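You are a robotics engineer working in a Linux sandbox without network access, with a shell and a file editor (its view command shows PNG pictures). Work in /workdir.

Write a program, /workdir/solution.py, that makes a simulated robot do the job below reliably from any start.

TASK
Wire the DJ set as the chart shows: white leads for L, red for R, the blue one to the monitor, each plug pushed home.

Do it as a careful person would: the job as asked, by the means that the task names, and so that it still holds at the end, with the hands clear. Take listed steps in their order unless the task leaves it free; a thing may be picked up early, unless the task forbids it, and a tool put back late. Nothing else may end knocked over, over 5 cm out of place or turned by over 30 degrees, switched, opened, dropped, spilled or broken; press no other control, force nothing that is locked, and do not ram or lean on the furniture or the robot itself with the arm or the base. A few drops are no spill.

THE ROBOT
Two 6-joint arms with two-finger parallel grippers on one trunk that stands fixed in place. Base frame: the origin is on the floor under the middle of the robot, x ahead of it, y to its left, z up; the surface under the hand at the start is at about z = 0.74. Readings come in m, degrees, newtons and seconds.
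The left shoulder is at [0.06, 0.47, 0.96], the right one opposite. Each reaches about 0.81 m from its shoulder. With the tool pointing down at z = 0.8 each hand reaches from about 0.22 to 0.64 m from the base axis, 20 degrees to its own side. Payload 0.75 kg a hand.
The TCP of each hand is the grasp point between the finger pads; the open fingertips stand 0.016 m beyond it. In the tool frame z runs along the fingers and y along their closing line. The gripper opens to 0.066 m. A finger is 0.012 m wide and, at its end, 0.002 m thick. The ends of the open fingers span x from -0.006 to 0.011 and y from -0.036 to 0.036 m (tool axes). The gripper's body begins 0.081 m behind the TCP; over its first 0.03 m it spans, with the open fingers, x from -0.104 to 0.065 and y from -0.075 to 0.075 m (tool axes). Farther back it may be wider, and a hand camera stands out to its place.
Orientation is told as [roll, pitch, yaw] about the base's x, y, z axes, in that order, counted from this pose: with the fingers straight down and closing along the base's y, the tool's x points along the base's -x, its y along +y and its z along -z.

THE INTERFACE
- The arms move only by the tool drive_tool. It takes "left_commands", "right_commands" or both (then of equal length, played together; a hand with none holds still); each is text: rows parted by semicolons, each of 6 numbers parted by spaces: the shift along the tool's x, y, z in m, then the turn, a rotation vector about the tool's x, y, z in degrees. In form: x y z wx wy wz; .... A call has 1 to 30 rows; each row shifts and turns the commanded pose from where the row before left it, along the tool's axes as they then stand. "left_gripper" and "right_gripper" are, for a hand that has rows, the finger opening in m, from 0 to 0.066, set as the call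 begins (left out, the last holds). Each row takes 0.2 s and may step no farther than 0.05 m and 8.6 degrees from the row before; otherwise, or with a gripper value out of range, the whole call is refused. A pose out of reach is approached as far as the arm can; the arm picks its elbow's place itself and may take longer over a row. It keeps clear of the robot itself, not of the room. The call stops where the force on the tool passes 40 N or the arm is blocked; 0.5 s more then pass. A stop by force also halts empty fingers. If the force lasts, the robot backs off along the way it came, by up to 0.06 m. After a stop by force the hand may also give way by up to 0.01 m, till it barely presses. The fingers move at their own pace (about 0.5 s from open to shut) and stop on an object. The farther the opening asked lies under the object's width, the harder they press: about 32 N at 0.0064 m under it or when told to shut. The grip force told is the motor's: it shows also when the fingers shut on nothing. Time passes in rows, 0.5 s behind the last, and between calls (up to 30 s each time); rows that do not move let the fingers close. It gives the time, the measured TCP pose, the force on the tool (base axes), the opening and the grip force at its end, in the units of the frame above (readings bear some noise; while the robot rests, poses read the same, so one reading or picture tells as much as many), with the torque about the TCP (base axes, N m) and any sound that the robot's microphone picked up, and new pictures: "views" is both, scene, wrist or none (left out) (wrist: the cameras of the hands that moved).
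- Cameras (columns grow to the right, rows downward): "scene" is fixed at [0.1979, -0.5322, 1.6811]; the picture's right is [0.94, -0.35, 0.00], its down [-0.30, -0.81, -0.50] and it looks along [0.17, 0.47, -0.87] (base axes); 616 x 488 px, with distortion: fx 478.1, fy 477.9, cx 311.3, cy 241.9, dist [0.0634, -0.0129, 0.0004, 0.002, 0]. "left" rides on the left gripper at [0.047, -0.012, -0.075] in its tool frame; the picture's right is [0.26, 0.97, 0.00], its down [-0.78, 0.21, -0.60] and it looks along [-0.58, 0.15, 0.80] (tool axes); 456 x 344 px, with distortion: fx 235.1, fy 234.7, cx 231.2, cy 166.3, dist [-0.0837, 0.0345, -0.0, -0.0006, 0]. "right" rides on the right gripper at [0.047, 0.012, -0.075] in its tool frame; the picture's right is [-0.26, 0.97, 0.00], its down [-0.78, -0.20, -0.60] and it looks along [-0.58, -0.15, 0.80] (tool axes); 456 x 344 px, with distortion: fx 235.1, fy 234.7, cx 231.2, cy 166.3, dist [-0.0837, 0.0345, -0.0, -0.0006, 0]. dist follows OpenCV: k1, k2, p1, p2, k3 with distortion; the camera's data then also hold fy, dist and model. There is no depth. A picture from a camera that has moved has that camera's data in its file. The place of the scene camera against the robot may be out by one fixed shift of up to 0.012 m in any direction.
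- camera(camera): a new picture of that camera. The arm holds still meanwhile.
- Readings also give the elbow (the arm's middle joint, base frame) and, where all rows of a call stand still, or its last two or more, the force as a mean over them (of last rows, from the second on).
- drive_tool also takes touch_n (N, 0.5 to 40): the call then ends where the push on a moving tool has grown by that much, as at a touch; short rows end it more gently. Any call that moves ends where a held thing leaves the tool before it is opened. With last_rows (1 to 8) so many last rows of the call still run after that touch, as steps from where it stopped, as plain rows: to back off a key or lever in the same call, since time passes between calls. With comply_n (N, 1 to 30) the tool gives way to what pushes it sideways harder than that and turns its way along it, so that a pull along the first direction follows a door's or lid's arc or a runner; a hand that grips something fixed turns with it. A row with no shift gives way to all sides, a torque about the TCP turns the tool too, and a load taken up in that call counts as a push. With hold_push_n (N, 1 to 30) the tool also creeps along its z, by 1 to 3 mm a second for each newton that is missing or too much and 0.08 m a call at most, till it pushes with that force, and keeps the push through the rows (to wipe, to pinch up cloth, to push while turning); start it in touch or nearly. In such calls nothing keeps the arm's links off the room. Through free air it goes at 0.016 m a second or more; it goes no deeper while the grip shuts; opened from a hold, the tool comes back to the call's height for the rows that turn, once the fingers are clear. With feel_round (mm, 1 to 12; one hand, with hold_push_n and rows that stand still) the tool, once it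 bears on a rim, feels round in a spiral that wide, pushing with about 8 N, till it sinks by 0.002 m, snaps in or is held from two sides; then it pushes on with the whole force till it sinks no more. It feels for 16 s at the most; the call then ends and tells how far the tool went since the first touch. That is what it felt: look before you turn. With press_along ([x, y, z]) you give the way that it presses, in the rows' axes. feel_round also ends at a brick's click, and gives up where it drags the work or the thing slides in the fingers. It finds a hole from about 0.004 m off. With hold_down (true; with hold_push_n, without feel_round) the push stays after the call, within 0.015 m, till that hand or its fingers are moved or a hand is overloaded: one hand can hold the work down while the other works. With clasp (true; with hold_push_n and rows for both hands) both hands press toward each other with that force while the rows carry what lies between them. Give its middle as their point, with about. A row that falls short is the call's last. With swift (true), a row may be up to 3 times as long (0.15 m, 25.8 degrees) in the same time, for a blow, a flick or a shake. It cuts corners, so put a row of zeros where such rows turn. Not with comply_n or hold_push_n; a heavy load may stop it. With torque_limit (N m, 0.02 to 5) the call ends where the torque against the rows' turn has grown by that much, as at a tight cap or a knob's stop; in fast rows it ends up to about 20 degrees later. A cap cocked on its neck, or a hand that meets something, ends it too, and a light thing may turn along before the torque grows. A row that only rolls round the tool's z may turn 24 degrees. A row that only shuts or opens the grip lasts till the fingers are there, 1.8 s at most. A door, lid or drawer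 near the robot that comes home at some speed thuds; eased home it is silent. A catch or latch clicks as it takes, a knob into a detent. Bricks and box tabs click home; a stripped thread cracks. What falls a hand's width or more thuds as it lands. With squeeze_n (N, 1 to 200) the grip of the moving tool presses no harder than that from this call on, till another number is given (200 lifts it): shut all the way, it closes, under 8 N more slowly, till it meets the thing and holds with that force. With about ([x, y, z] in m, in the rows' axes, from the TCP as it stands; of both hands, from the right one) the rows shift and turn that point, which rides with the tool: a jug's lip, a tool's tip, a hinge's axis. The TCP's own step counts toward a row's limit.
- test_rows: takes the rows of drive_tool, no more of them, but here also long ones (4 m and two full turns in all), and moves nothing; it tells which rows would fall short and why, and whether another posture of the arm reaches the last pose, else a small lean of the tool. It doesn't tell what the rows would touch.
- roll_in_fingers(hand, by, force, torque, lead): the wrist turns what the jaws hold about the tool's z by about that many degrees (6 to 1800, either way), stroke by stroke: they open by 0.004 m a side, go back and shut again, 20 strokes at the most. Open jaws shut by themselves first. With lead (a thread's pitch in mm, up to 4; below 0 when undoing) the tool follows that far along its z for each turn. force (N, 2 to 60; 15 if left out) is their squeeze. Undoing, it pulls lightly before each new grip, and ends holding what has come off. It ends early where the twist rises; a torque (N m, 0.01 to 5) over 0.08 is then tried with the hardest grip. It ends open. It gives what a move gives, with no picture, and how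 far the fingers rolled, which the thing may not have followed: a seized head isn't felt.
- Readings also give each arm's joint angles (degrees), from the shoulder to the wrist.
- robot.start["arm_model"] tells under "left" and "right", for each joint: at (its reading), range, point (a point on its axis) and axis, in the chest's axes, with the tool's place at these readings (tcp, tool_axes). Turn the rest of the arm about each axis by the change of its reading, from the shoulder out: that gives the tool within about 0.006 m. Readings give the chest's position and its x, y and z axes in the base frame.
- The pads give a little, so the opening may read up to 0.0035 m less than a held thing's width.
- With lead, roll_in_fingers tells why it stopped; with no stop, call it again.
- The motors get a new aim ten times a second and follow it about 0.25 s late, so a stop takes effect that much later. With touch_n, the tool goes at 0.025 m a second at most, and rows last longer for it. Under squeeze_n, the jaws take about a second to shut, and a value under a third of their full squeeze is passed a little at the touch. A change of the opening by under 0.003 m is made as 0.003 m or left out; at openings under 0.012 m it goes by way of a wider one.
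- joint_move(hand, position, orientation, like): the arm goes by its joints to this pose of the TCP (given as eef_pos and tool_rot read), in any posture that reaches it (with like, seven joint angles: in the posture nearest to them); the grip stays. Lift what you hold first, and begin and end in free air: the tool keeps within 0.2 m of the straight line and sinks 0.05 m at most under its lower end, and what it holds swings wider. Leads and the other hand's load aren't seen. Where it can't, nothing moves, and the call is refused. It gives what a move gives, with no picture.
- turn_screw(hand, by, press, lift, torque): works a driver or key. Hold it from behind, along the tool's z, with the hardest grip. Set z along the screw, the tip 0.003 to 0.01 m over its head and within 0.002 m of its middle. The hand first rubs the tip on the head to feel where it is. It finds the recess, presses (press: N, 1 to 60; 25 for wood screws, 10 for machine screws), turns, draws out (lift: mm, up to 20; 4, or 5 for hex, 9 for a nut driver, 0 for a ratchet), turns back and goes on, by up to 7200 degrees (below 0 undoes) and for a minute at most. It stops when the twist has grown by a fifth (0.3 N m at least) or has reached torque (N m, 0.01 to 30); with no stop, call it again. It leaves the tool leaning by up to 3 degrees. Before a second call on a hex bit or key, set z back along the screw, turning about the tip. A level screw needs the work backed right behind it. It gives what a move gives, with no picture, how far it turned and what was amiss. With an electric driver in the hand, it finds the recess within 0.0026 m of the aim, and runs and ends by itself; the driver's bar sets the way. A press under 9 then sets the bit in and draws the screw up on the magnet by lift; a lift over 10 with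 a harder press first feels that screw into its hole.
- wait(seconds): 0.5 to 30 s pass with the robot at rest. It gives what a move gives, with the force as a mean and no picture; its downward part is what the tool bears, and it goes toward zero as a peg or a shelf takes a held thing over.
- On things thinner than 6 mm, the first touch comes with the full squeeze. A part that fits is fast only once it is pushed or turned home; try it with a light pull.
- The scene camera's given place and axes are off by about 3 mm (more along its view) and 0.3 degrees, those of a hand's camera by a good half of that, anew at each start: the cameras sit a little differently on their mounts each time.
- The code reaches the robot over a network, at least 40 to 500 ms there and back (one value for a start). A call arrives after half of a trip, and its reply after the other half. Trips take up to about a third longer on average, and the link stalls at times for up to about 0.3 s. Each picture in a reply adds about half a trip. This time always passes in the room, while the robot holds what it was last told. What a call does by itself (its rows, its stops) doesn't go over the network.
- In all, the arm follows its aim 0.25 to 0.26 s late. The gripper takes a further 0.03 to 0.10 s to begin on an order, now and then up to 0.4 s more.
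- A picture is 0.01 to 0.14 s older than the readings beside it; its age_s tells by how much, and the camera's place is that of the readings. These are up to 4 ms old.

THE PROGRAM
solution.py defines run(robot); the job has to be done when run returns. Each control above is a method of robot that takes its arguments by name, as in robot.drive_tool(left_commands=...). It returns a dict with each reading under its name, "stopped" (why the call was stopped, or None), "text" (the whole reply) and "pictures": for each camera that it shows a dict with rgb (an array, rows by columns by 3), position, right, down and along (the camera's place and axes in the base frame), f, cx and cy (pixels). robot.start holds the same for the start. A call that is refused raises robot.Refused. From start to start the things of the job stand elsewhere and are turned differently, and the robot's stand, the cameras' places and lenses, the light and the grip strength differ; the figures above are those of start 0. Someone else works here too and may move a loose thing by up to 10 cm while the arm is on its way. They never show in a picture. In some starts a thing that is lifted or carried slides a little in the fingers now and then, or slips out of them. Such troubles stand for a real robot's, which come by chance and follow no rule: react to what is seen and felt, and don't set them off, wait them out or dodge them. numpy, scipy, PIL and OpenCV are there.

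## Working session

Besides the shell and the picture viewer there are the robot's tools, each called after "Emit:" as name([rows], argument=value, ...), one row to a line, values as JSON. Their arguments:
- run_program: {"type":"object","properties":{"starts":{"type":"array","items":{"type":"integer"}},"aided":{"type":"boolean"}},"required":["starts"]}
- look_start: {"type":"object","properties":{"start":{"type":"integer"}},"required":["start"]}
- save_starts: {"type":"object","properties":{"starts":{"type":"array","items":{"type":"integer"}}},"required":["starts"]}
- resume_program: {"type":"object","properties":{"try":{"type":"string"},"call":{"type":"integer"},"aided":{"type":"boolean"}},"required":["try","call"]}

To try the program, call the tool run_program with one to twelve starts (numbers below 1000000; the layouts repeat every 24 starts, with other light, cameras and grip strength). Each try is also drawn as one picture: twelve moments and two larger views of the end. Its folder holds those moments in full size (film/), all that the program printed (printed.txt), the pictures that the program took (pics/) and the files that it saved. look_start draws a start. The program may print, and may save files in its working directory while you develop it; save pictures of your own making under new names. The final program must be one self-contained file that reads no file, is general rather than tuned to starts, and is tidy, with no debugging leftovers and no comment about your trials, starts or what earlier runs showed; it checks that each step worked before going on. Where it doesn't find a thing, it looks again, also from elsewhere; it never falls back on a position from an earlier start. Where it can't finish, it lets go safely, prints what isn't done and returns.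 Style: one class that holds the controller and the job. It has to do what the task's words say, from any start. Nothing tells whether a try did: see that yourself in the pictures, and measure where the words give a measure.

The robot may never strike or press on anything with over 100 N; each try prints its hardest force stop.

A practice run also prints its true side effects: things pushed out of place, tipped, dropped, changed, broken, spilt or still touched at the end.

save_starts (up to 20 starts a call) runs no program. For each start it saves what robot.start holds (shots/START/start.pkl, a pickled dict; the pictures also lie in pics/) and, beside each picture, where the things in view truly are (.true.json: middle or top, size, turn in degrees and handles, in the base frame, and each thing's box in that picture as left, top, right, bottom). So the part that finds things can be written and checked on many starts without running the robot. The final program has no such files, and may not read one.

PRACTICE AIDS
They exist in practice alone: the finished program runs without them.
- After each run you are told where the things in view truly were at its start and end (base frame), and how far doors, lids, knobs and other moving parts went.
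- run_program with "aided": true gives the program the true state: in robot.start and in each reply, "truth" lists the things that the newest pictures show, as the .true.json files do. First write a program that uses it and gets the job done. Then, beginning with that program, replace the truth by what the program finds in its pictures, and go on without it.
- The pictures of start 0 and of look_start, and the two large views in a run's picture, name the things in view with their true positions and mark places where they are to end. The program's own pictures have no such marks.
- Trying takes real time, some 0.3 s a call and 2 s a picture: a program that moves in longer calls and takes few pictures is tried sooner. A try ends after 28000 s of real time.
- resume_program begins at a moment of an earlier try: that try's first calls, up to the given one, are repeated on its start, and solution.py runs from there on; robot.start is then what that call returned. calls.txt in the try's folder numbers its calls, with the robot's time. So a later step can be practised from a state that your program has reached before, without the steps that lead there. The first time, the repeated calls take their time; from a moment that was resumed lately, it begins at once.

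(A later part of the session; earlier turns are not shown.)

```bash
cd /workdir/src; cat 15_space.py 20_vision.py
```

```text
    # ---- Free space ----

    def socket(self, name):
        """The middle of a socket's mouth and the direction into it."""
        socket = SOCKETS[name]
        device = self.devices[socket.device]
        across = level(device.heading + np.pi / 2)
        return device.centre + across * (socket.along - DEVICES[socket.device].along), level(device.heading)

    def obstacles(self):
        """Boxes as origin, heading, low corner and high corner, with heights from the floor."""
        mixer = self.devices["mixer"].centre
        boxes = [(X * PLATFORM_EDGE, 0.0, (-1, -1, PLATFORM_TOP - 0.04), (0, 1, PLATFORM_TOP)),
                 (mixer, 0.0, (-1, TABLE_HALF, 0), (1, 1, 2)),
                 (mixer, 0.0, (0.04, -0.33, 0), (0.2, 0.33, 0.85))]
        for name, device in self.devices.items():
            half, top = DEVICES[name].half, DEVICES[name].top
            boxes.append((device.centre, device.heading, (0, -half, 0), (0.16, half, top)))
        for name in SOCKETS:
            if self.state[name] != "empty":
                mouth, inward = self.socket(name)
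                boxes.append((mouth, heading_of(inward), (-0.05, -BODY_RADIUS, mouth[2] - BODY_RADIUS),
                              (0, BODY_RADIUS, mouth[2] + BODY_RADIUS)))
        return [(origin * [1, 1, 0], turn(Z * heading), np.array(low), np.array(high))
                for origin, heading, low, high in boxes]

    def clearance(self, place, rotation, opening, boxes, load=()):
        """How near the hand and the points of its load come to the boxes, or its body to the table."""
        finger = self.finger_shape + Y * opening / 2
        points = place + np.vstack([self.hand_shape, finger, finger * [1, -1, 1], *load]) @ rotation.T
        nearest = min(points[:len(self.hand_shape), 2].min() - TABLE, 0.03)
        for origin, axes, low, high in boxes:
            middle = (place - origin) @ axes
            if norm(middle - np.clip(middle, low, high)) < 0.2:
                local = (points - origin) @ axes
                beyond = np.maximum(low - local, local - high)
                nearest = min(nearest, (norm(np.maximum(beyond, 0)) + np.minimum(beyond.max(axis=1), 0)).min())
        return nearest

    def easiest(self, side, options, opening):
        """Of options with a cost and poses, the one that leaves joints and hand most room.

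        Its ease is at most 1, and below 0 if it can't be done.
        """
        boxes, best = self.obstacles(), None

        def ease(option, room):
            return room - 2 if room < 0.33 else max(min(room, 1) - option.cost, 0.01 * room)

        for option in options:
            option.room = min(self.margin(side, *pose) for pose in option.poses) / 15
        for option in sorted(options, key=lambda o: -ease(o, o.room)):
            if best and ease(option, option.room) <= best.ease:
                break
            gap = min(self.clearance(*pose, opening, boxes) for pose in option.poses)
            option.side, option.ease = side, ease(option, min(option.room, gap / 0.011))
            if not best or option.ease > best.ease:
                best = option
        return best

    def way(self, side, place, rotation):
        """Poses that lead to this one by way of the lowest height at which nothing is near."""
        arm, boxes, start = self.arms[side], self.obstacles(), self.pose(side)
        load = [arm.held.centre + np.outer(np.linspace(CONE_END, PIN_TIP, 8), arm.held.axis)] if arm.held else []
        opening = 2 * BODY_RADIUS if arm.held else max(arm.opening, 0.04)
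        needed = min(self.clearance(*pose, opening, boxes, load) for pose in (start, (place, rotation)))
        for height in np.arange(0.815, 1.02, 0.025):
            poses = [(np.r_[p[:2], height], r) for p, r in (start, (place, rotation)) if p[2] < height]
            poses.append((place, rotation))
            if all(self.clearance(*self.forward(side, q + arm.offset), opening, boxes, load)
                   >= min(0.018, needed - 0.002) for q in self.route(side, poses, 0.025)):
                break
        return poses

    def station(self, side, x, y, z, heading, tilt):
        """A pose for looking; the farther out it is, the more it shifts with the row of devices."""
        middle = self.devices["mixer"].centre[1] if self.devices else 0.0
        return (np.array([x, y * (OUTWARD[side] + middle / 0.45), z]),
                attitude(heading * DEG * OUTWARD[side], tilt * DEG))

    def viewpoint(self, side, point, short):
        """A pose from which a hand's camera sees a point well, at least this much short of it."""
        shoulder = self.arms[side].shoulder * [1, 1, 0]
        away = point * [1, 1, 0] - shoulder
        reach = np.clip(norm(away) - short, 0.22, 0.47)
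        tilt = np.clip(np.arctan2(norm(away) - reach + 0.03, 0.3) - 45 * DEG, -25 * DEG, 15 * DEG)
        return shoulder + unit(away) * reach + Z * 0.97, attitude(heading_of(away), tilt)

    def travel(self, side, place, rotation, **options):
        """Bring a tool to a pose round all obstacles, with the other arm out of the way."""
        other = OTHER[side]
        rest = self.station(other, *SURVEYS[0][0])
        if norm(self.pose(other)[0] - rest[0]) > 0.03:
            self.move({other: self.way(other, *rest)})
        self.move({side: self.way(side, place, rotation)}, 0.028 if self.arms[side].held else 0.04, **options)

    # ---- Pictures ----

    def view(self, side):
        """The newest picture of a hand camera, as layers: three colours, brightness, visibility."""
        arm, picture = self.arms[side], self.reply["pictures"][side]
        axes = Rotation.from_matrix(np.column_stack([picture[k] for k in ("right", "down", "along")]))
        rotation = axes.as_matrix() @ arm.mount[1].T
        q = self.inverse(side, picture["position"] - rotation @ arm.mount[0], rotation, self.joints(side))
        view = Record(side=side, q=q, dist=picture["dist"], focal=np.array([picture["f"], picture["fy"]]),
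                      middle=np.array([picture["cx"], picture["cy"]]))
        self.place_camera(view)
        rgb = picture["rgb"].astype(np.float32)
        lit = rgb[::4, ::4].reshape(-1, 3)
        lit = lit[lit[:, 1] >= np.percentile(lit[:, 1], 60)] + 1
        red, green, blue = cv2.split(rgb / np.median(lit / lit[:, 1:2], axis=0))
        view.layers = np.dstack([np.minimum(np.minimum(red, green), blue), red - np.maximum(green, blue),
                                 blue - red, np.maximum(np.maximum(red, green), blue), np.ones_like(red)])
        place, rotation = view.tool
        for sense in (1, -1):
            self.hide(view, place + (FINGER + Y * self.reply[side + "_opening"] / 2) * [1, sense, 1] @ rotation.T)
        return view

    def hide(self, view, corners):
        """Mark what lies behind the hull of these corners as not seen."""
        seen = np.ascontiguousarray(view.layers[..., SEEN])
        cv2.fillConvexPoly(seen, cv2.convexHull(self.project(view, corners).astype(np.int32)), 0)
        view.layers[..., SEEN] = seen

    def hide_plug(self, view, centre, axis, bare=True):
        """Mark what lies behind a plug, and behind its pin if that is bare, as not seen."""
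        spokes = np.array([turn(axis * k * np.pi / 4) @ unit(np.cross(axis, Z)) for k in range(8)])
        for *ends, radius in ((CONE_END, BODY_HALF, BODY_RADIUS), (BODY_HALF, PIN_TIP, PIN_RADIUS))[:1 + bare]:
            self.hide(view, np.vstack([centre + axis * end + spokes * (radius + 0.0008) for end in ends]))

    def place_camera(self, view):
        arm = self.arms[view.side]
        place, rotation = view.tool = self.forward(view.side, view.q + arm.offset)
        view.place = place + rotation @ (arm.mount[0] + arm.mount_shift)
        view.axes = rotation @ turn(arm.mount_turn) @ arm.mount[1]

    @staticmethod
    def project(view, points):
        local = (points - view.place).astype(np.float32) @ view.axes.astype(np.float32)
        depth = np.maximum(local[..., 2], 1e-3)
        x, y = np.clip(local[..., 0] / depth, -4, 4), np.clip(local[..., 1] / depth, -4, 4)
        k1, k2, p1, p2 = view.dist[:4]
        square = np.minimum(x * x + y * y, 2.5)
        gain = 1 + square * (k1 + square * k2) + 2 * (p1 * y + p2 * x)
        return np.stack([(x * gain + p2 * square) * view.focal[0] + view.middle[0],
                         (y * gain + p1 * square) * view.focal[1] + view.middle[1]], -1).astype(np.float32)

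    def sample(self, view, points):
        """The layers where these points appear; all zero outside the picture."""
        pixels = self.project(view, points).reshape(-1, 2)
        count = len(pixels)
        pixels = np.pad(pixels, ((0, 256 - count % 256), (0, 0))).reshape(-1, 256, 2)
        values = cv2.remap(view.layers, pixels, None, cv2.INTER_LINEAR).reshape(-1, 5)
        return values[:count].reshape(points.shape[:-1] + (5,))

    def fit_edges(self, views, outline, start, prior, spans):
        """Fit a model's outline to the edges in pictures; its parameters and the share of edges met.

        outline(parameters, eye) gives points, their tangents, the directions in which their layer
        falls, their layers and whether the fall may also be a rise.  prior gives scaled residuals.
        """
        x, steps = np.array(start, float), np.linspace(-1, 1, 25)
        for span in spans:
            planes, weights, visible = [], [], []
            for view in views:
                points, tangents, falls, layers, either = outline(x, view.place)
                across = unit(np.cross(tangents, points - view.place))
                across *= np.sign(np.sum(across * falls, axis=1))[:, None]
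                pixel = norm(points - view.place) / view.focal[0]
                reach = np.maximum(span, 2.5 * pixel)
                probes = points[:, None] + (across * reach[:, None])[:, None] * steps[:, None]
                gap = (across * 0.8 * pixel[:, None])[:, None]
                inner, outer = self.sample(view, probes - gap), self.sample(view, probes + gap)
                index = np.arange(len(points))
                fall = (inner - outer)[index, :, layers]
                fall = np.where(either[:, None], np.abs(fall), fall)
                fall /= (inner + outer)[:, :, BRIGHT].mean(axis=1, keepdims=True) / 2 + 15
                clear = np.minimum(inner, outer)[..., SEEN] > 0.99
                fall *= clear
                best = np.clip(np.argmax(fall * (1 - 0.5 * steps**2), axis=1), 1, len(steps) - 2)
                around = np.abs(steps - steps[best, None]) * reach[:, None] < 1.3 * pixel[:, None]
                peak = np.maximum(fall - 0.6 * fall[index, best, None], 0) * around + 1e-9 * around
                found = points + across * (reach * (peak @ steps) / peak.sum(axis=1))[:, None]
                planes.append(unit(np.cross(tangents, found - view.place)))
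                visible.append(clear[:, len(steps) // 2])
                weights.append(np.clip((fall[index, best] - 0.03) / 0.15, 0, 1) * visible[-1])
            weights, visible = np.concatenate(weights), np.concatenate(visible)

            def misses(p):
                return np.concatenate([np.sum(plane * unit(outline(p, view.place)[0] - view.place), axis=1)
                                       * view.focal[0] for view, plane in zip(views, planes)])

            miss, bias = misses(x), prior(x)
            nudges = np.eye(len(x)) * 1e-5
            slope = np.array([misses(x + n) - miss for n in nudges]).T / 1e-5
            pull = np.array([prior(x + n) - bias for n in nudges]).T / 1e-5
            change = np.zeros(len(x))
            for scale in (4.0, 2.0, 1.0, 0.7, 0.7):
                trust = weights / (1 + ((miss + slope @ change) / scale)**2)**2
                change = -np.linalg.solve((slope.T * trust) @ slope + pull.T @ pull,
                                          (slope.T * trust) @ miss + pull.T @ bias)
            x += change
        met = (np.abs(miss + slope @ change) < 1.0) & (weights > 0.3)
        return x, met.sum() / max(visible.sum(), 0.5 * len(visible))

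    # ---- Sockets in pictures ----

    def ring_contrast(self, view, centres, heading=0.0):
        """For each colour, how clearly a socket's ring stands round each of these centres."""
        angles = np.arange(12) * 30 * DEG
        spokes = np.outer(np.cos(angles), level(heading + np.pi / 2)) + np.outer(np.sin(angles), Z)
        inner, ring, outer = (self.sample(view, centres[:, None] + spokes * r) for r in (0.0062, 0.0105, 0.0152))
        contrast = (ring - np.maximum(inner, outer))[..., :3] / (ring[..., BRIGHT, None] + 15)
        seen = ring[..., SEEN] > 0.99
        contrast = np.sort(np.where(seen[..., None], contrast, 0.1), axis=1)
        return contrast[:, :8].mean(axis=1) * (seen.sum(axis=1) >= 7)[:, None]

    def fit_ring(self, views, colour, centre, heading, spread=(0.05, 0.05, 0.05, 10 * DEG)):
        """The centre and heading of a socket's ring and the share of its edges that were met."""
        angles = np.tile(np.arange(32) * np.pi / 16, 2)
        radii, senses = np.repeat([RING_INNER, RING_OUTER], 32), np.repeat([-1, 1], 32)

        def outline(p, _):
            across = level(p[3] + np.pi / 2)
            spokes = np.outer(np.cos(angles), across) + np.outer(np.sin(angles), Z)
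            return (p[:3] + spokes * radii[:, None], np.cross(level(p[3]), spokes), spokes * senses[:, None],
                    np.full(64, COLOURS.index(colour)), np.zeros(64, bool))

        start = np.r_[centre, heading]
        x, share = self.fit_edges(views, outline, start, lambda p: (p - start) / spread, (0.003, 0.002, 0.001))
        return Record(colour=colour, centre=x[:3], heading=x[3], share=share)

    def find_rings(self, view, grid, headings=(0.0,)):
        """All socket rings that a picture shows near the points of a grid."""
        grid = grid.reshape(-1, 3)
        grid = grid[(norm(grid - view.place) < 0.42) & (unit(grid - view.place)[:, 0] > 0.4)]
        top, hole = self.sample(view, grid + Z * 0.0105), self.sample(view, grid + Z * 0.0062)
        grid = grid[(top - hole)[:, :3].max(axis=1) > 0.1 * (top[:, BRIGHT] + 15)]
        contrast, rings = np.stack([self.ring_contrast(view, grid, h) for h in headings], axis=1), []
        while len(grid) and contrast.max() > 0.1:
            best, heading, colour = np.unravel_index(contrast.argmax(), contrast.shape)
            ring = self.fit_ring([view], COLOURS[colour], grid[best], headings[heading])
            if ring.share > 0.6 and abs(ring.centre[2] - grid[best, 2]) < 0.03:
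                rings.append(ring)
            contrast[norm(np.cross(grid - view.place, unit(grid[best] - view.place))) < 0.016] = 0
        return rings

    def foot_heading(self, name, views):
        """The heading of a socket's device, from the line where its dark face stands on the table."""
        socket, headings = SOCKETS[name], np.arange(-45, 46) * DEG
        device = DEVICES[socket.device]
        line = lattice(np.arange(-10, 11) * 0.001, np.linspace(-0.9, 0.9, 25) * device.half, [0.0])[:, :, 0]
        line[..., 1] += device.along - socket.along
        foot = np.array([line @ turn(Z * h).T for h in headings]) + np.r_[self.socket(name)[0][:2], TABLE]
        score = np.zeros(len(headings))
        for view in views:
            sight = unit(foot - view.place)
            step = unit(Z - sight * sight[..., 2:]) * norm(foot - view.place)[..., None] * 1.2 / view.focal[0]
            table, face = self.sample(view, foot - step), self.sample(view, foot + step)
            fall = (table - face)[..., BRIGHT] / (table[..., BRIGHT] + 15) * (np.minimum(table, face)[..., SEEN] > 0.99)
            score += np.clip(fall, -0.1, 0.35).mean(axis=2).max(axis=1)**3
        return headings[score.argmax()]

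    def search(self, name, views, reach, headings):
        """Look for a socket this far round its known place and note where it is; the views that show it."""
        socket, mouth, steps = SOCKETS[name], self.socket(name)[0], np.arange(-reach, reach, 0.002)
        grid = mouth + lattice(steps, steps, [0.0]).reshape(-1, 3)
        for other, twin in SOCKETS.items():
            if other != name and twin.colour == socket.colour:
                grid = grid[norm(grid - mouth) < 0.9 * norm(grid - self.socket(other)[0])]
        found = [(view, self.seen_at(view, self.sighting(view, ring.centre), mouth[2]), ring.share)
                 for view in views for ring in self.find_rings(view, grid, headings)
                 if ring.colour == socket.colour and abs(ring.centre[2] - mouth[2]) < 0.014]
        if found:
            best = max(found, key=lambda f: f[2] - norm(f[1] - f[0].place) - 2 * norm(f[1] - mouth))[1]
            self.devices[socket.device].centre += best - mouth
        return [view for view, centre, _ in found if norm(centre - best) < 0.012]

    def locate(self, name, views):
        """Find in wide views where a socket's device stands and how it is turned; False if it isn't seen."""
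        showing = self.search(name, views, 0.12, np.arange(-3, 4) * 13 * DEG)
        if showing:
            device, mouth = self.devices[SOCKETS[name].device], self.socket(name)[0]
            device.heading = self.foot_heading(name, [view for view in views if norm(view.place - mouth) < 0.42])
            device.centre += mouth - self.socket(name)[0]
        return bool(showing) and self.refine(name, showing, 0.001)

    def refine(self, name, views, rise=0.004):
        """Fit a socket's ring, which may be this much higher, and note where it is; False if it doesn't fit."""
        mouth, inward = self.socket(name)
        ring = self.fit_ring(views, SOCKETS[name].colour, mouth, heading_of(inward), (0.01, 0.01, rise, 0.001))
        if ring.share > 0.5:
            self.devices[SOCKETS[name].device].centre += ring.centre - mouth
        return ring.share > 0.5

    # ---- Plugs in pictures ----

    @staticmethod
    def plug_outline(centre, axis, eye, colour, bare=True):
        """The outline of a plug for fit_edges, with its pin if that is bare."""
        side = unit(np.cross(axis, eye - centre))
        top = np.cross(side, axis)
        behind = np.sign((centre - eye) @ axis)
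        tint, parts = COLOURS.index(colour), []
        body, cone, pin = np.linspace(-0.015, 0.015, 11), np.array([-0.026, -0.024, -0.022]), np.linspace(0.026, 0.041, 5)
        for sense in (side, -side):
            for along, radius, fall, layer, either in (
                    (body, BODY_RADIUS, sense, tint, False),
                    (cone, 0.0028 + 0.16 * (cone - CONE_END), -sense, BRIGHT, False),
                    (pin, PIN_RADIUS, sense, BRIGHT, True)):
                parts.append((np.outer(along, axis) + np.outer(radius, sense), axis, fall, layer, either))
        neck = 0.0043 if (centre - axis * BODY_HALF - eye) @ axis > 0 else BODY_RADIUS - 0.0003
        for along, radius, degrees, fall, layer, either in (
                (BODY_HALF - 0.0003, behind * (BODY_RADIUS - 0.0003), (-40, -20, 0, 20, 40), axis, tint, False),
                (-BODY_HALF, neck, (-30, -15, 0, 15, 30), -axis, BRIGHT, False),
                (CONE_END, 0.0026, (-25, 0, 25), axis, BRIGHT, False)):
            angles = np.array(degrees) * DEG
            spokes = np.outer(np.cos(angles), top) + np.outer(np.sin(angles), side)
            tangents = side + np.outer(np.tan(angles), -top) * (np.sign(radius) * 0.8)
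            parts.append((along * axis + radius * spokes, tangents, fall, layer, either))
        ball = (PIN_TIP - PIN_RADIUS) * axis
        ahead = unit(np.cross(eye - centre - ball, side))
        angles = np.array([-40, -20, 0, 20, 40]) * DEG
        spokes = np.outer(np.cos(angles), ahead) + np.outer(np.sin(angles), side)
        parts.append((ball + PIN_RADIUS * spokes, np.cross(spokes, eye - centre - ball), spokes, BRIGHT, True))
        parts = [part for part in parts if bare or not part[4]]
        points, tangents, falls = (np.vstack([np.broadcast_to(part[k], part[0].shape) for part in parts])
                                   for k in range(3))
        counts = [len(part[0]) for part in parts]
        return (centre + points, tangents, falls, *(np.repeat([part[k] for part in parts], counts) for k in (3, 4)))

    def plug_likeness(self, view, colour, centres, axes):
        """How much the picture looks like a plug of this colour at each of these poses."""
        side = unit(np.cross(axes, view.place - centres))
        top = np.cross(side, axes)
        spots = np.array([(t, s, 0) for t in (-13, -7, 0, 7, 14) for s in (-4.4, 4.4)]
                         + [(t, s, 0) for t in (-13, -4, 4, 13) for s in (-9.3, 9.3)]
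                         + [(-22, 0, 3), (-25, 0, 3), (24, 0, 0), (31, 0, 0), (38, 0, 0)]
                         + [(-32, s, 2) for s in (-1.5, 0, 1.5)]) / 1000
        values = self.sample(view, centres[:, None] + spots @ np.stack([axes, side, top], axis=1))
        tint, bright, seen = values[..., COLOURS.index(colour)], values[..., BRIGHT], values[..., SEEN] > 0.99
        body = np.sort(tint[:, :10], axis=1)[:, 1:8].mean(axis=1)
        flank = np.sort(tint[:, 10:18], axis=1)[:, 2:7].mean(axis=1)
        glow = bright[:, :10].mean(axis=1) + 15
        pin = np.median(tint[:, 20:23], axis=1)
        stands_out = np.minimum(body - flank, body - pin) / glow
        dark_cone = 1 - (bright[:, 18:20].mean(axis=1) + 15) / glow
        cord = (tint[:, 23:].max(axis=1) - np.maximum(pin, tint[:, 18:20].mean(axis=1))) / glow * seen[:, 24]
        likeness = np.minimum(stands_out, 0.35) + 0.3 * stands_out + 0.6 * dark_cone + 0.4 * np.clip(cord, -0.3, 0.5)
        return likeness * (stands_out > 0.08) * seen[:, :10].all(axis=1) * seen[:, 18:21].all(axis=1)

    def fit_plug(self, view, colour, centre, axis, up=Z, spread=(0.02, 0.02, 0.003, 20 * DEG, 4 * DEG), bare=True):
        """The pose of a plug near the given one and the share of its edges that were met.

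        The spread is that of its shifts along, across and up, of its turn and of its pitch.
        """
        across = unit(np.cross(up, axis))
        frame = np.array([axis, across, np.cross(axis, across)])

        def pose(p):
            return centre + p[:3] @ frame, unit(axis + p[3:] @ frame[1:])

        x, share = self.fit_edges([view], lambda p, eye: self.plug_outline(*pose(p), eye, colour, bare),
                                  np.zeros(5), lambda p: p / spread, (0.004, 0.002, 0.001))
        return Record(colour=colour, centre=pose(x)[0], axis=pose(x)[1], share=share,
                      likeness=self.plug_likeness(view, colour, *(v[None] for v in pose(x)))[0])

    def table_map(self, view, grid, strict=False):
        """How strongly each colour stands out on a grid of 1.5 mm; strictly, white has to outshine the lit table."""
        flat = self.sample(view, grid)
        known = (flat[..., SEEN] > 0.99) & (unit(view.place - grid)[..., 2] > 0.4)
        white = np.where(known, flat[..., 0], np.median(flat[..., 0][known]) if known.any() else 0)
        white = cv2.GaussianBlur(white.clip(0, 255).astype(np.uint8), (0, 0), 1.0)
        ground = cv2.morphologyEx(white, cv2.MORPH_OPEN, np.ones((17, 17)))
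        flat[..., 0] -= np.maximum(ground, cv2.medianBlur(white, 35)) if strict else ground
        return flat[..., :3] / (flat[..., BRIGHT, None] + 15) * known[..., None]

    def clutter(self, view, grid):
        """How surely a cord or a plug lies on each cell of such a grid, from 0 to 1."""
        return np.clip((self.table_map(view, grid, True).max(axis=2) - 0.13) / 0.1, 0, 1)

    def find_plugs(self, view, colours=COLOURS):
        """All plugs that a picture shows lying on the table."""
        grid = lattice(np.arange(0.12, 0.62, 0.0015), view.place[1] + np.arange(-0.36, 0.36, 0.0015),
                       [TABLE + BODY_RADIUS])[:, :, 0]
        tints = self.table_map(view, grid)
        for name, device in self.devices.items():
            local = (grid - device.centre) @ turn(Z * device.heading)
            tints[(local[..., 0] > -0.004) & (np.abs(local[..., 1]) < DEVICES[name].half + 0.01)] = 0
        headings, shifts = (g.ravel() for g in np.meshgrid(np.arange(0, 360, 10) * DEG, np.arange(-6, 7) * 0.0025))
        axes, plugs = np.column_stack([np.cos(headings), np.sin(headings), 0 * headings]), []
        for colour in colours:
            thick = cv2.erode(tints[..., COLOURS.index(colour)], cv2.getStructuringElement(cv2.MORPH_ELLIPSE, (7, 7)))
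            thick = cv2.GaussianBlur(thick, (0, 0), 1.2)
            for _ in range(30):
                cell = np.unravel_index(thick.argmax(), thick.shape)
                if thick[cell] < (0.08 if colour == "white" else 0.18):
                    break
                thick[norm(grid - grid[cell]) < 0.009] = 0
                centres = grid[cell] + axes * shifts[:, None]
                likeness = self.plug_likeness(view, colour, centres, axes)
                best = likeness.argmax()
                if likeness[best] < 0.45:
                    continue
                opposite = np.argmax(likeness * (axes @ axes[best] < -0.9))
                fits = [self.fit_plug(view, colour, centres[k], axes[k])
                        for k in {best, opposite} if likeness[k] > likeness[best] - 0.25]
                plug = max(fits, key=lambda fit: fit.share + fit.likeness)
                if plug.share > 0.45 and plug.likeness > 0.45 and not any(
                        norm(plug.centre - p.centre) < 0.01 for p in plugs):
                    plugs.append(plug)
                    offset = grid - plug.centre
                    thick[(np.abs(offset @ plug.axis) < 0.022) & (norm(np.cross(offset, plug.axis)) < 0.007)] = 0
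        return plugs
```

```bash
cd /workdir/src; cat 30_calib.py 40_track.py 50_pick.py
```

```text
    # ---- Calibration ----

    @staticmethod
    def sighting(view, centre):
        """A point in the camera's axes, which stays valid when the calibration changes."""
        return (centre - view.place) @ view.axes

    @staticmethod
    def seen_at(view, sighting, height):
        """Where a sighting's ray meets this height."""
        ray = view.axes @ sighting
        return view.place + ray * (height - view.place[2]) / ray[2]

    @staticmethod
    def find_row(rings, near=None):
        """The places of all sockets in the row that suits most of these (colour, centre) rings."""
        along = np.outer([s.along for s in SOCKETS.values()], Y)
        centres = np.array([centre for _, centre in rings])
        alike = np.array([[colour == s.colour for s in SOCKETS.values()] for colour, _ in rings])
        rows = [centres[i] - along[k] + along for i, k in np.argwhere(alike)]
        if near is not None:
            rows = [row for row in rows if abs(row[0, 1] - near[0, 1]) < 0.045] + [near]
        return max(rows, key=lambda row: (
            np.exp(-(norm((centres[:, None] - row) * [0.5, 1, 0]) / 0.02)**2) * alike).max(axis=1).sum())

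    def adjust(self, sightings, landmarks):
        """Fit the arms' joint offsets, the cameras' mounts and the landmarks to all sightings.

        The landmarks are the sockets in their row, then plugs on the table.  A sighting is (view,
        landmark's index, point in the camera's axes, relative doubt of its range).
        """
        views = list({id(s[0]): s[0] for s in sightings}.values())
        which_view = [[id(v) for v in views].index(id(s[0])) for s in sightings]
        which_mark, seen, range_doubt = (np.array([s[k] for s in sightings]) for k in (1, 2, 3))
        devices = np.array([socket.device for socket in SOCKETS.values()])
        stray = np.array([0.04 if DEVICES[name].loose else 0.002 for name in devices])
        in_row = 0.1**2 + (devices[:, None] == devices) * stray**2 + np.diag((0.0002 + 0.1 * stray)**2)
        in_height = 0.002**2 + np.eye(len(devices)) * 0.0003**2
        in_row = np.kron(in_row, np.diag([1, 1, 0])) + np.kron(in_height, np.diag([0, 0, 1]))
        arm_doubt = np.tile(np.repeat([0.04, 0.0015, 0.003], (6, 3, 3)), 2)
        plug_doubt = np.tile([0.1, 0.1, 0.0007], len(landmarks) - len(devices))
        whiten = block_diag(np.diag(1 / arm_doubt), np.linalg.inv(np.linalg.cholesky(in_row)), np.diag(1 / plug_doubt))

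        def misses(x):
            for arm, own in zip(self.arms.values(), x[:24].reshape(2, 12)):
                arm.offset, arm.mount_shift, arm.mount_turn = own[:6].copy(), own[6:9].copy(), own[9:].copy()
            for view in views:
                self.place_camera(view)
            places, axes = np.array([v.place for v in views]), np.array([v.axes for v in views])
            local = np.einsum("ni,nij->nj", x[24:].reshape(-1, 3)[which_mark] - places[which_view], axes[which_view])
            return np.column_stack([(unit(local) - unit(seen)) / 0.002,
                                    (norm(local) / norm(seen) - 1) / range_doubt])

        expected = np.r_[np.zeros(24), np.ravel(landmarks)]
        x = expected.copy()
        x[:24] = np.concatenate([np.r_[a.offset, a.mount_shift, a.mount_turn] for a in self.arms.values()])
        for tolerance in (40, 15, 6, 3, 2, 1.5, 1.5):
            miss, bias = misses(x), whiten @ (x - expected)
            slope = np.zeros(miss.shape + x.shape)
            for k in range(24):
                slope[:, :, k] = (misses(x + 1e-6 * (np.arange(len(x)) == k)) - miss) / 1e-6
            for k in range(3):
                moved = x + 1e-6 * np.r_[np.zeros(24), np.tile(np.eye(3)[k], len(landmarks))]
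                slope[np.arange(len(miss)), :, 24 + 3 * which_mark + k] = (misses(moved) - miss) / 1e-6
            slope, miss_size = np.vstack([slope.reshape(-1, len(x)), whiten]), np.repeat(norm(miss), 4)
            trust = 1 / (1 + np.r_[miss_size / tolerance, bias / 3]**2)
            x -= np.linalg.solve((slope.T * trust) @ slope, (slope.T * trust) @ np.r_[miss.ravel(), bias])
        return x[24:].reshape(-1, 3), np.median(norm(misses(x)[:, :3]))

    def match_rings(self, rings, gate):
        """Name the (view, colour, sighting) rings; their sightings for adjust, and the row."""
        placed = [(colour, self.seen_at(view, sighting, SOCKET_HEIGHT)) for view, colour, sighting in rings]
        row, sightings = self.find_row(placed), []
        for side in SIDES:
            own = [k for k, ring in enumerate(rings) if ring[0].side == side]
            own_row = self.find_row([placed[k] for k in own], row)
            for k in own:
                gaps = [norm((place - placed[k][1]) * [0.5, 1, 0]) + (socket.colour != placed[k][0])
                        for place, socket in zip(own_row, SOCKETS.values())]
                index = int(np.argmin(gaps))
                if gaps[index] < gate + 0.06 * DEVICES[list(SOCKETS.values())[index].device].loose:
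                    sightings.append((rings[k][0], index, rings[k][2], 0.03))
        return sightings, list(row)

    def calibrate(self, views):
        """Calibrate both arms on the rings and plugs in these views and note where the row stands."""
        for heights, gate in (((-0.04, -0.02, 0, 0.02, 0.04), 0.04), ((-0.008, 0.008), 0.02)):
            grid = lattice(np.arange(0.38, 0.7, 0.003), np.arange(-0.3, 0.3, 0.002), np.add(heights, SOCKET_HEIGHT))
            rings = [(view, ring.colour, self.sighting(view, ring.centre))
                     for view in views for ring in self.find_rings(view, grid + Y * view.place[1])]
            if min(sum(ring[0].side == side for ring in rings) for side in SIDES) < 8:
                return False
            self.adjust(*self.match_rings(rings, gate))
        plugs = [(view, plug.colour, self.sighting(view, plug.centre))
                 for view in views for plug in self.find_plugs(view) if plug.share > 0.75]
        for gate in (0.012, 0.005):
            sightings, landmarks = self.match_rings(rings, 0.012)
            colours = [None] * len(landmarks)
            for view, colour, sighting in plugs:
                centre = self.seen_at(view, sighting, TABLE + BODY_RADIUS)
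                gaps = [norm(place - centre) + (colour != c) for place, c in zip(landmarks, colours)] + [gate]
                sightings.append((view, int(np.argmin(gaps)), sighting, 1.0))
                if min(gaps) == gate:
                    landmarks.append(centre)
                    colours.append(colour)
            places, residue = self.adjust(sightings, landmarks)
        for name in DEVICES:
            own = [place for place, socket in zip(places, SOCKETS.values()) if socket.device == name]
            self.devices[name] = Record(centre=np.mean(own, axis=0), heading=0.0, lost=True)
        return residue < 2

    # ---- Keeping track of the plugs ----

    def tour(self, stations, sides=SIDES):
        """Views from these stations; the right hand starts from the last, so the hands stay apart."""
        views = []
        for pair in zip(stations, stations[::-1]):
            goals = {side: self.station(side, *station) for side, station in zip(SIDES, pair) if side in sides}
            self.move({side: self.way(side, *goal) if self.devices else [goal] for side, goal in goals.items()},
                      opening=0.066, look=True)
            views += [self.view(side) for side in goals]
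        return views

    def look_at(self, point, short):
        """A view of a point by the nearer hand."""
        side = min(SIDES, key=lambda s: norm(point - self.arms[s].shoulder))
        self.travel(side, *self.viewpoint(side, point, short), opening=0.066, look=True)
        return self.view(side)

    def loose(self):
        """The plugs that are in no socket."""
        return [plug for name, plug in self.plugs.items() if self.state[name] == "empty"]

    def in_view(self, view, plug):
        """Whether a view shows the whole of a plug's last known place from well above."""
        return plug.centre is not None and unit(view.place - plug.centre)[2] > 0.6 and (
            self.sample(view, plug.centre + np.outer([-0.03, 0, 0.03], plug.axis))[:, SEEN].min() > 0.99)

    def plugs_on_table(self, views, known):
        """The plugs of the known ones' colours that these views show on the table, each from its best view."""
        taken = [self.socket(name)[0] - self.socket(name)[1] * BODY_HALF
                 for name in SOCKETS if self.state[name] != "empty"]
        found = []
        for view in views:
            fits = self.find_plugs(view, {plug.colour for plug in known})
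            for plug in known:
                if self.in_view(view, plug) and all(norm(fit.centre - plug.centre) > 0.012 for fit in fits):
                    fit = self.fit_plug(view, plug.colour, plug.centre, plug.axis)
                    if fit.share > 0.6 and norm(fit.centre - plug.centre) < 0.005:
                        fit.likeness = max(fit.likeness, 0.7)
                        fits.append(fit)
            for fit in fits:
                sight = unit(fit.centre - view.place)
                fit.worth = fit.share + min(fit.likeness, 1.0) - 0.4 * norm(fit.centre - view.place)
                if fit.worth > 1.15 and all(norm(np.cross(centre - view.place, sight)) > 0.012 for centre in taken):
                    found.append(fit)
        plugs = []
        for plug in sorted(found, key=lambda p: -p.worth):
            if not any(p.colour == plug.colour and norm(p.centre - plug.centre) < 0.012 for p in plugs):
                plugs.append(plug)
        return plugs

    def note(self, views, colours=COLOURS):
        """Match the plugs in these views to the known ones, so that each keeps its socket."""
        known = [plug for plug in self.loose() if plug.colour in colours]
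        found = self.plugs_on_table(views, known)
        cost = np.full((len(known), len(found) + len(known)), 9.0)
        for row, plug in enumerate(known):
            in_view = any(self.in_view(view, plug) for view in views)
            cost[row, len(found) + row] = 0.1 if in_view or plug.centre is None else 0.02
            plug.seen &= not in_view
            for column, other in enumerate(found):
                gap = 0.1 if plug.centre is None else (norm(plug.centre - other.centre)
                                                       + 0.03 * norm(plug.axis - other.axis))
                if other.colour == plug.colour and self.within_lead(plug, other.centre, 0.04):
                    sure = np.clip((other.worth - 1.4) / 0.25, 0, 1)
                    cost[row, column] = min(gap, 0.03 + 0.25 * gap) * (4 - 3 * sure) - 0.2 * sure
        for row, column in zip(*linear_sum_assignment(cost)):
            if column < len(found):
                known[row].centre, known[row].axis, known[row].seen = found[column].centre, found[column].axis, True

    def within_lead(self, plug, place, slack):
        """Whether a plug can lie at this place, given where its other end is plugged in."""
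        if self.state[MATE[plug.socket]] == "empty":
            return True
        mouth, inward = self.socket(MATE[plug.socket])
        return norm(place - mouth + inward * BODY_HALF) < LEAD_LENGTH + slack

    def survey(self, thorough):
        """Look the table over, and again from elsewhere while a plug is newly missing or, if thorough, any."""
        def missing():
            return [plug for plug in self.loose() if not plug.seen and (thorough or not plug.sought)]

        self.overview = []
        for stations, short in zip(SURVEYS, (0.12, 0.03, 0.22)):
            self.overview += self.tour(stations)
            self.note(self.overview)
            for plug in missing()[:3]:
                if plug.centre is not None and not plug.seen:
                    self.overview.append(self.look_at(plug.centre, short))
                    self.note(self.overview, [plug.colour])
            if not missing():
                break
        for plug in self.loose():
            plug.sought = not plug.seen

    def pair_up(self, colour):
        """Share out the plugs of a colour among its sockets by how its untouched leads lie."""
        names = [name for name, socket in SOCKETS.items() if socket.colour == colour]
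        middle = self.devices["mixer"].centre[1]

        def cost(plugs):
            total, centres = 0.0, {name: plug.centre for name, plug in zip(names, plugs)}
            for outer, inner in (pair for pair in CHART if pair[0] in names):
                outward, farther = np.sign(SOCKETS[outer].along), FARTHER.get(SOCKETS[outer].device, 0)
                ends = [(centres[name], sense) for name, sense in ((outer, outward), (inner, -outward))
                        if centres[name] is not None]
                total -= sum(20 * sense * (centre[1] - middle) + farther * centre[0] for centre, sense in ends)
                if len(ends) == 2:
                    span = ends[0][0] - ends[1][0]
                    total += 2 * np.log1p(((norm(span) - LEAD_SPAN) / 0.008)**2) + (span[0] / 0.08)**2
            return total

        for name, plug in zip(names, min(itertools.permutations(self.plugs[name] for name in names), key=cost)):
            self.plugs[name], plug.socket = plug, name

    def find_devices(self, views):
        """Locate the lost devices by an empty socket, in these views or else in new ones."""
        for title, device in self.devices.items():
            names = [name for name in SOCKETS if SOCKETS[name].device == title and self.state[name] == "empty"]
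            for short in (None, 0.22, 0.3, 0.16):
                if names and device.lost:
                    views = views + [self.look_at(device.centre, short)] if short else views
                    device.lost = not any(self.locate(name, views) for name in names)

    # ---- Picking up and laying down ----

    def in_hand(self, side):
        """The middle and the axis of the held plug in the base frame."""
        held, (place, rotation) = self.arms[side].held, self.pose(side)
        return place + rotation @ held.centre, rotation @ held.axis

    @staticmethod
    def grasp(plug, tilt, roll, along=GRIP_AT):
        """The pose in which the shut pads lie on a plug and the fingertips on the table."""
        rotation = attitude(heading_of(plug.axis), tilt, roll)
        rise = turn(level(heading_of(plug.axis)) * roll) @ Z
        tips = np.vstack([(FINGER[:4] + Y * BODY_RADIUS) * [1, sense, 1] for sense in (1, -1)])
        place = plug.centre + plug.axis * along - rotation @ PAD
        place = place + rise * (TABLE - place[2] - (tips @ rotation[2]).min()) / rise[2]
        return Record(place=place, rotation=rotation, rise=rise, tilt=tilt, roll=roll,
                      hover=place + rise * 0.065 - plug.axis * 0.02)

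    def plan_grasp(self, side, plug, tilts, most_roll):
        """The easiest grasp; a roll makes it shallow."""
        options = [self.grasp(plug, tilt, roll * DEG)
                   for tilt in tilts for roll in range(-most_roll, most_roll + 1, 5)]
        for option in options:
            option.cost = abs(option.roll) / (70 * DEG)
            option.poses = [(place, option.rotation)
                            for place in (option.place, option.place + option.rise * 0.03, option.hover)]
        return self.easiest(side, options, 0.026)

    def free_spot(self, view, plug):
        """Where along a plug, and how wide, the fingers find least in their way; whether a cord lies ahead."""
        steps = np.arange(-34, 35) * 0.0015
        local = lattice(steps, steps, [0.0])[:, :, 0]
        clutter = self.clutter(view, plug.centre - Z * 0.002 + local @ turn(Z * heading_of(plug.axis)).T)
        along, aside = local[..., 0], np.abs(local[..., 1])

        liked = ((GRIP_AT, 0.026), (0.001, 0.02), (-0.011, 0.02), (0.009, 0.026))[plug.misgrips % 4]

        def trouble(option):
            swept = (np.abs(along - option[0]) < 0.009) & (aside > 0.0095) & (aside < option[1] / 2 + 0.005)
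            return clutter[swept].mean() + (8 + 12 * plug.misgrips) * np.abs(np.subtract(option, liked)).sum()

        spot, opening = min(itertools.product(np.arange(-0.011, 0.01, 0.002), (0.02, 0.026)), key=trouble)
        ahead = (along > spot) & (along < PIN_TIP + 0.003) & (aside > 0.0095) & (aside < 0.014)
        return spot, opening, clutter[ahead].mean() > 0.06

    def pick(self, side, plug, tilt, most_roll):
        """Take a plug off the table and measure it in the fingers."""
        grasp, expected = self.plan_grasp(side, plug, [tilt], most_roll), Record(**vars(plug))
        self.travel(side, grasp.hover, grasp.rotation, opening=0.04, look=True)
        view, plug.seen = self.view(side), False
        self.note([view], [plug.colour])
        grasp = self.plan_grasp(side, plug, [tilt], most_roll)
        if (not plug.seen or norm(plug.centre - expected.centre) > 0.03 or plug.axis @ expected.axis < 0.8
                or grasp.ease < -1.8):
            raise RuntimeError("a %s plug is not where it was" % plug.colour)
        spot, opening, covered = self.free_spot(view, plug)
        grasp = self.grasp(plug, tilt, grasp.roll, spot)
        self.move({side: [(grasp.place + grasp.rise * 0.024, grasp.rotation)]}, 0.015, opening=opening, look=True)
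        near = self.fit_plug(self.view(side), plug.colour, plug.centre, plug.axis)
        if near.share > 0.6:
            plug.centre, plug.axis = near.centre, near.axis
        grasp = self.grasp(plug, tilt, grasp.roll, spot)
        poses, sink = [(grasp.place + grasp.rise * 0.016, grasp.rotation)], 0.002
        for _ in range(3):
            self.feel(side, poses + [(grasp.place - Z * sink, grasp.rotation)], 0.005)
            short = self.pose(side)[0][2] - grasp.place[2]
            if short < 0.0012 + 0.008 * abs(grasp.roll):
                break
            poses, sink = [], sink + 0.002
        self.grip(side, 0.0)
        if not self.lift(side, plug, grasp.rise, covered):
            plug.misgrips, plug.seen = plug.misgrips + 1, False
            self.release(side)
            raise RuntimeError("the fingers did not get a %s plug alone" % plug.colour)

    def lift(self, side, plug, rise, covered):
        """Lift the gripped plug, from under a cord if it is covered; False if the fingers hold something else."""
        def fits():
            return abs(self.reply[side + "_opening"] - 0.0126) < 0.0022

        (place, rotation), back = self.pose(side), level(heading_of(plug.axis)) * -0.05 * covered
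        if self.reply[side + "_opening"] > 0.0148:
            self.feel(side, [(place + rise * 0.012 - plug.axis * 0.02, rotation)], 0.004)
        if not fits():
            return False
        self.arms[side].held = Record(plug=plug, centre=(plug.centre - place) @ rotation * [1, 0, 1],
                                      axis=unit(plug.axis @ rotation * [1, 0, 1]))
        poses = [(place + back + rise * 0.004, rotation)] if covered else []
        self.move({side: poses + [(place + back + rise * 0.055, rotation)]}, 0.015, look=True)
        if self.measure_held(self.view(side)) and fits():
            return True
        self.feel(side, [(place + back + rise * 0.006, rotation)], 0.01)
        return False

    def measure_held(self, view):
        """Measure the held plug, which may have slid, and hide it in the view."""
        held, (place, rotation) = self.arms[view.side].held, view.tool
        best = None
        for slide, pitch in itertools.product((0, -0.005, 0.005, -0.011, 0.011), (0, -10, 10)):
            axis = rotation @ turn(Y * pitch * DEG) @ held.axis
            fit = self.fit_plug(view, held.plug.colour, place + rotation @ held.centre + axis * slide, axis,
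                                -rotation[:, 2], (0.005, 0.001, 0.001, 2 * DEG, 4 * DEG))
            if not best or fit.share > best.share + 0.08:
                best = fit
            if best.share > 0.7:
                break
        if best.share > 0.45:
            held.centre, held.axis = (best.centre - place) @ rotation, best.axis @ rotation
        self.hide_plug(view, place + rotation @ held.centre, rotation @ held.axis)
        return best.share > 0.45

    @staticmethod
    def holding(held, centre, heading, roll):
        """The tool's pose that puts the held plug level at this place and heading."""
        swing = np.cross(held.axis, -X)
        rotation = attitude(heading, 0.0, roll) @ turn(swing * np.arccos(-held.axis[0]) / max(norm(swing), 1e-9))
        return centre - rotation @ held.centre, rotation

    def lay_down(self, side, aim=None):
        """Lay the held plug on a free spot near the aim, or near the hand, from which it can go to its socket."""
        held, mixer = self.arms[side].held, self.devices["mixer"].centre
        plug, (centre, axis) = held.plug, aim or self.in_hand(side)
        grid = lattice(np.arange(0.2, 0.6, 0.0015), np.arange(-0.6, 0.6, 0.0015) + mixer[1], [TABLE + 0.003])[:, :, 0]
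        clutter = grid[np.max([self.clutter(view, grid) for view in self.overview], axis=0) > 0.5]
        spots = []
        for place in lattice(np.arange(mixer[0] - 0.085, 0.25, -0.02), np.arange(-0.55, 0.56, 0.025) + mixer[1],
                             [TABLE + BODY_RADIUS]).reshape(-1, 3):
            if self.within_lead(plug, place, -0.06):
                crowding = min((norm(clutter - place) < 0.032).sum() / 500, 0.6)
                spots += [Record(centre=place, axis=way, cost=norm(place - centre) + 0.1 * norm(way - axis) + crowding)
                          for way in map(level, np.arange(-90, 91, 30) * DEG)]
        best = None
        for spot in sorted(spots, key=lambda s: s.cost):
            if best and 0.6 - 2 * spot.cost <= best.worth:
                break
            option = self.easiest(side, [
                Record(cost=abs(roll) / 60, poses=[self.holding(held, spot.centre, heading_of(spot.axis), roll * DEG)])
                for roll in (0, -10, 10)], 0.026)
            if option.ease > 0:
                option.ease = min(self.plan(spot, plug.socket).ease, 0.6)
            option.spot, option.worth = spot, max(option.ease, -0.5 - 3 * (option.room < 0.33)) - 2 * spot.cost
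            if not best or option.worth > best.worth:
                best = option
        place, rotation = best.poses[0]
        self.travel(side, place + Z * 0.02, rotation)
        self.feel(side, [(place + Z * 0.001, rotation)], 0.005)
        plug.centre, plug.axis, plug.seen, plug.laid = best.spot.centre, best.spot.axis, False, True
        self.release(side)
        self.follow(plug)

    def follow(self, plug):
        """Expect a lead's other plug to have been drawn after this one."""
        mate = self.plugs[MATE[plug.socket]]
        if mate.centre is not None and norm(mate.centre - plug.centre) > LEAD_LENGTH:
            mate.axis = unit(mate.centre - plug.centre)
            mate.centre, mate.seen = plug.centre + mate.axis * LEAD_SPAN, False

    def release(self, side):
        """Open the fingers and draw them up and off the plug."""
        self.arms[side].held = None
        self.grip(side, 0.026)
        place, rotation = self.pose(side)
        rise = unit(Z - rotation[:, 1] * rotation[2, 1])
        back = rotation[:, 0] * [1, 1, 0] * 0.012
        self.move({side: [(place + rise * 0.02, rotation), (place + rise * 0.05 + back, rotation)]}, 0.012)
```

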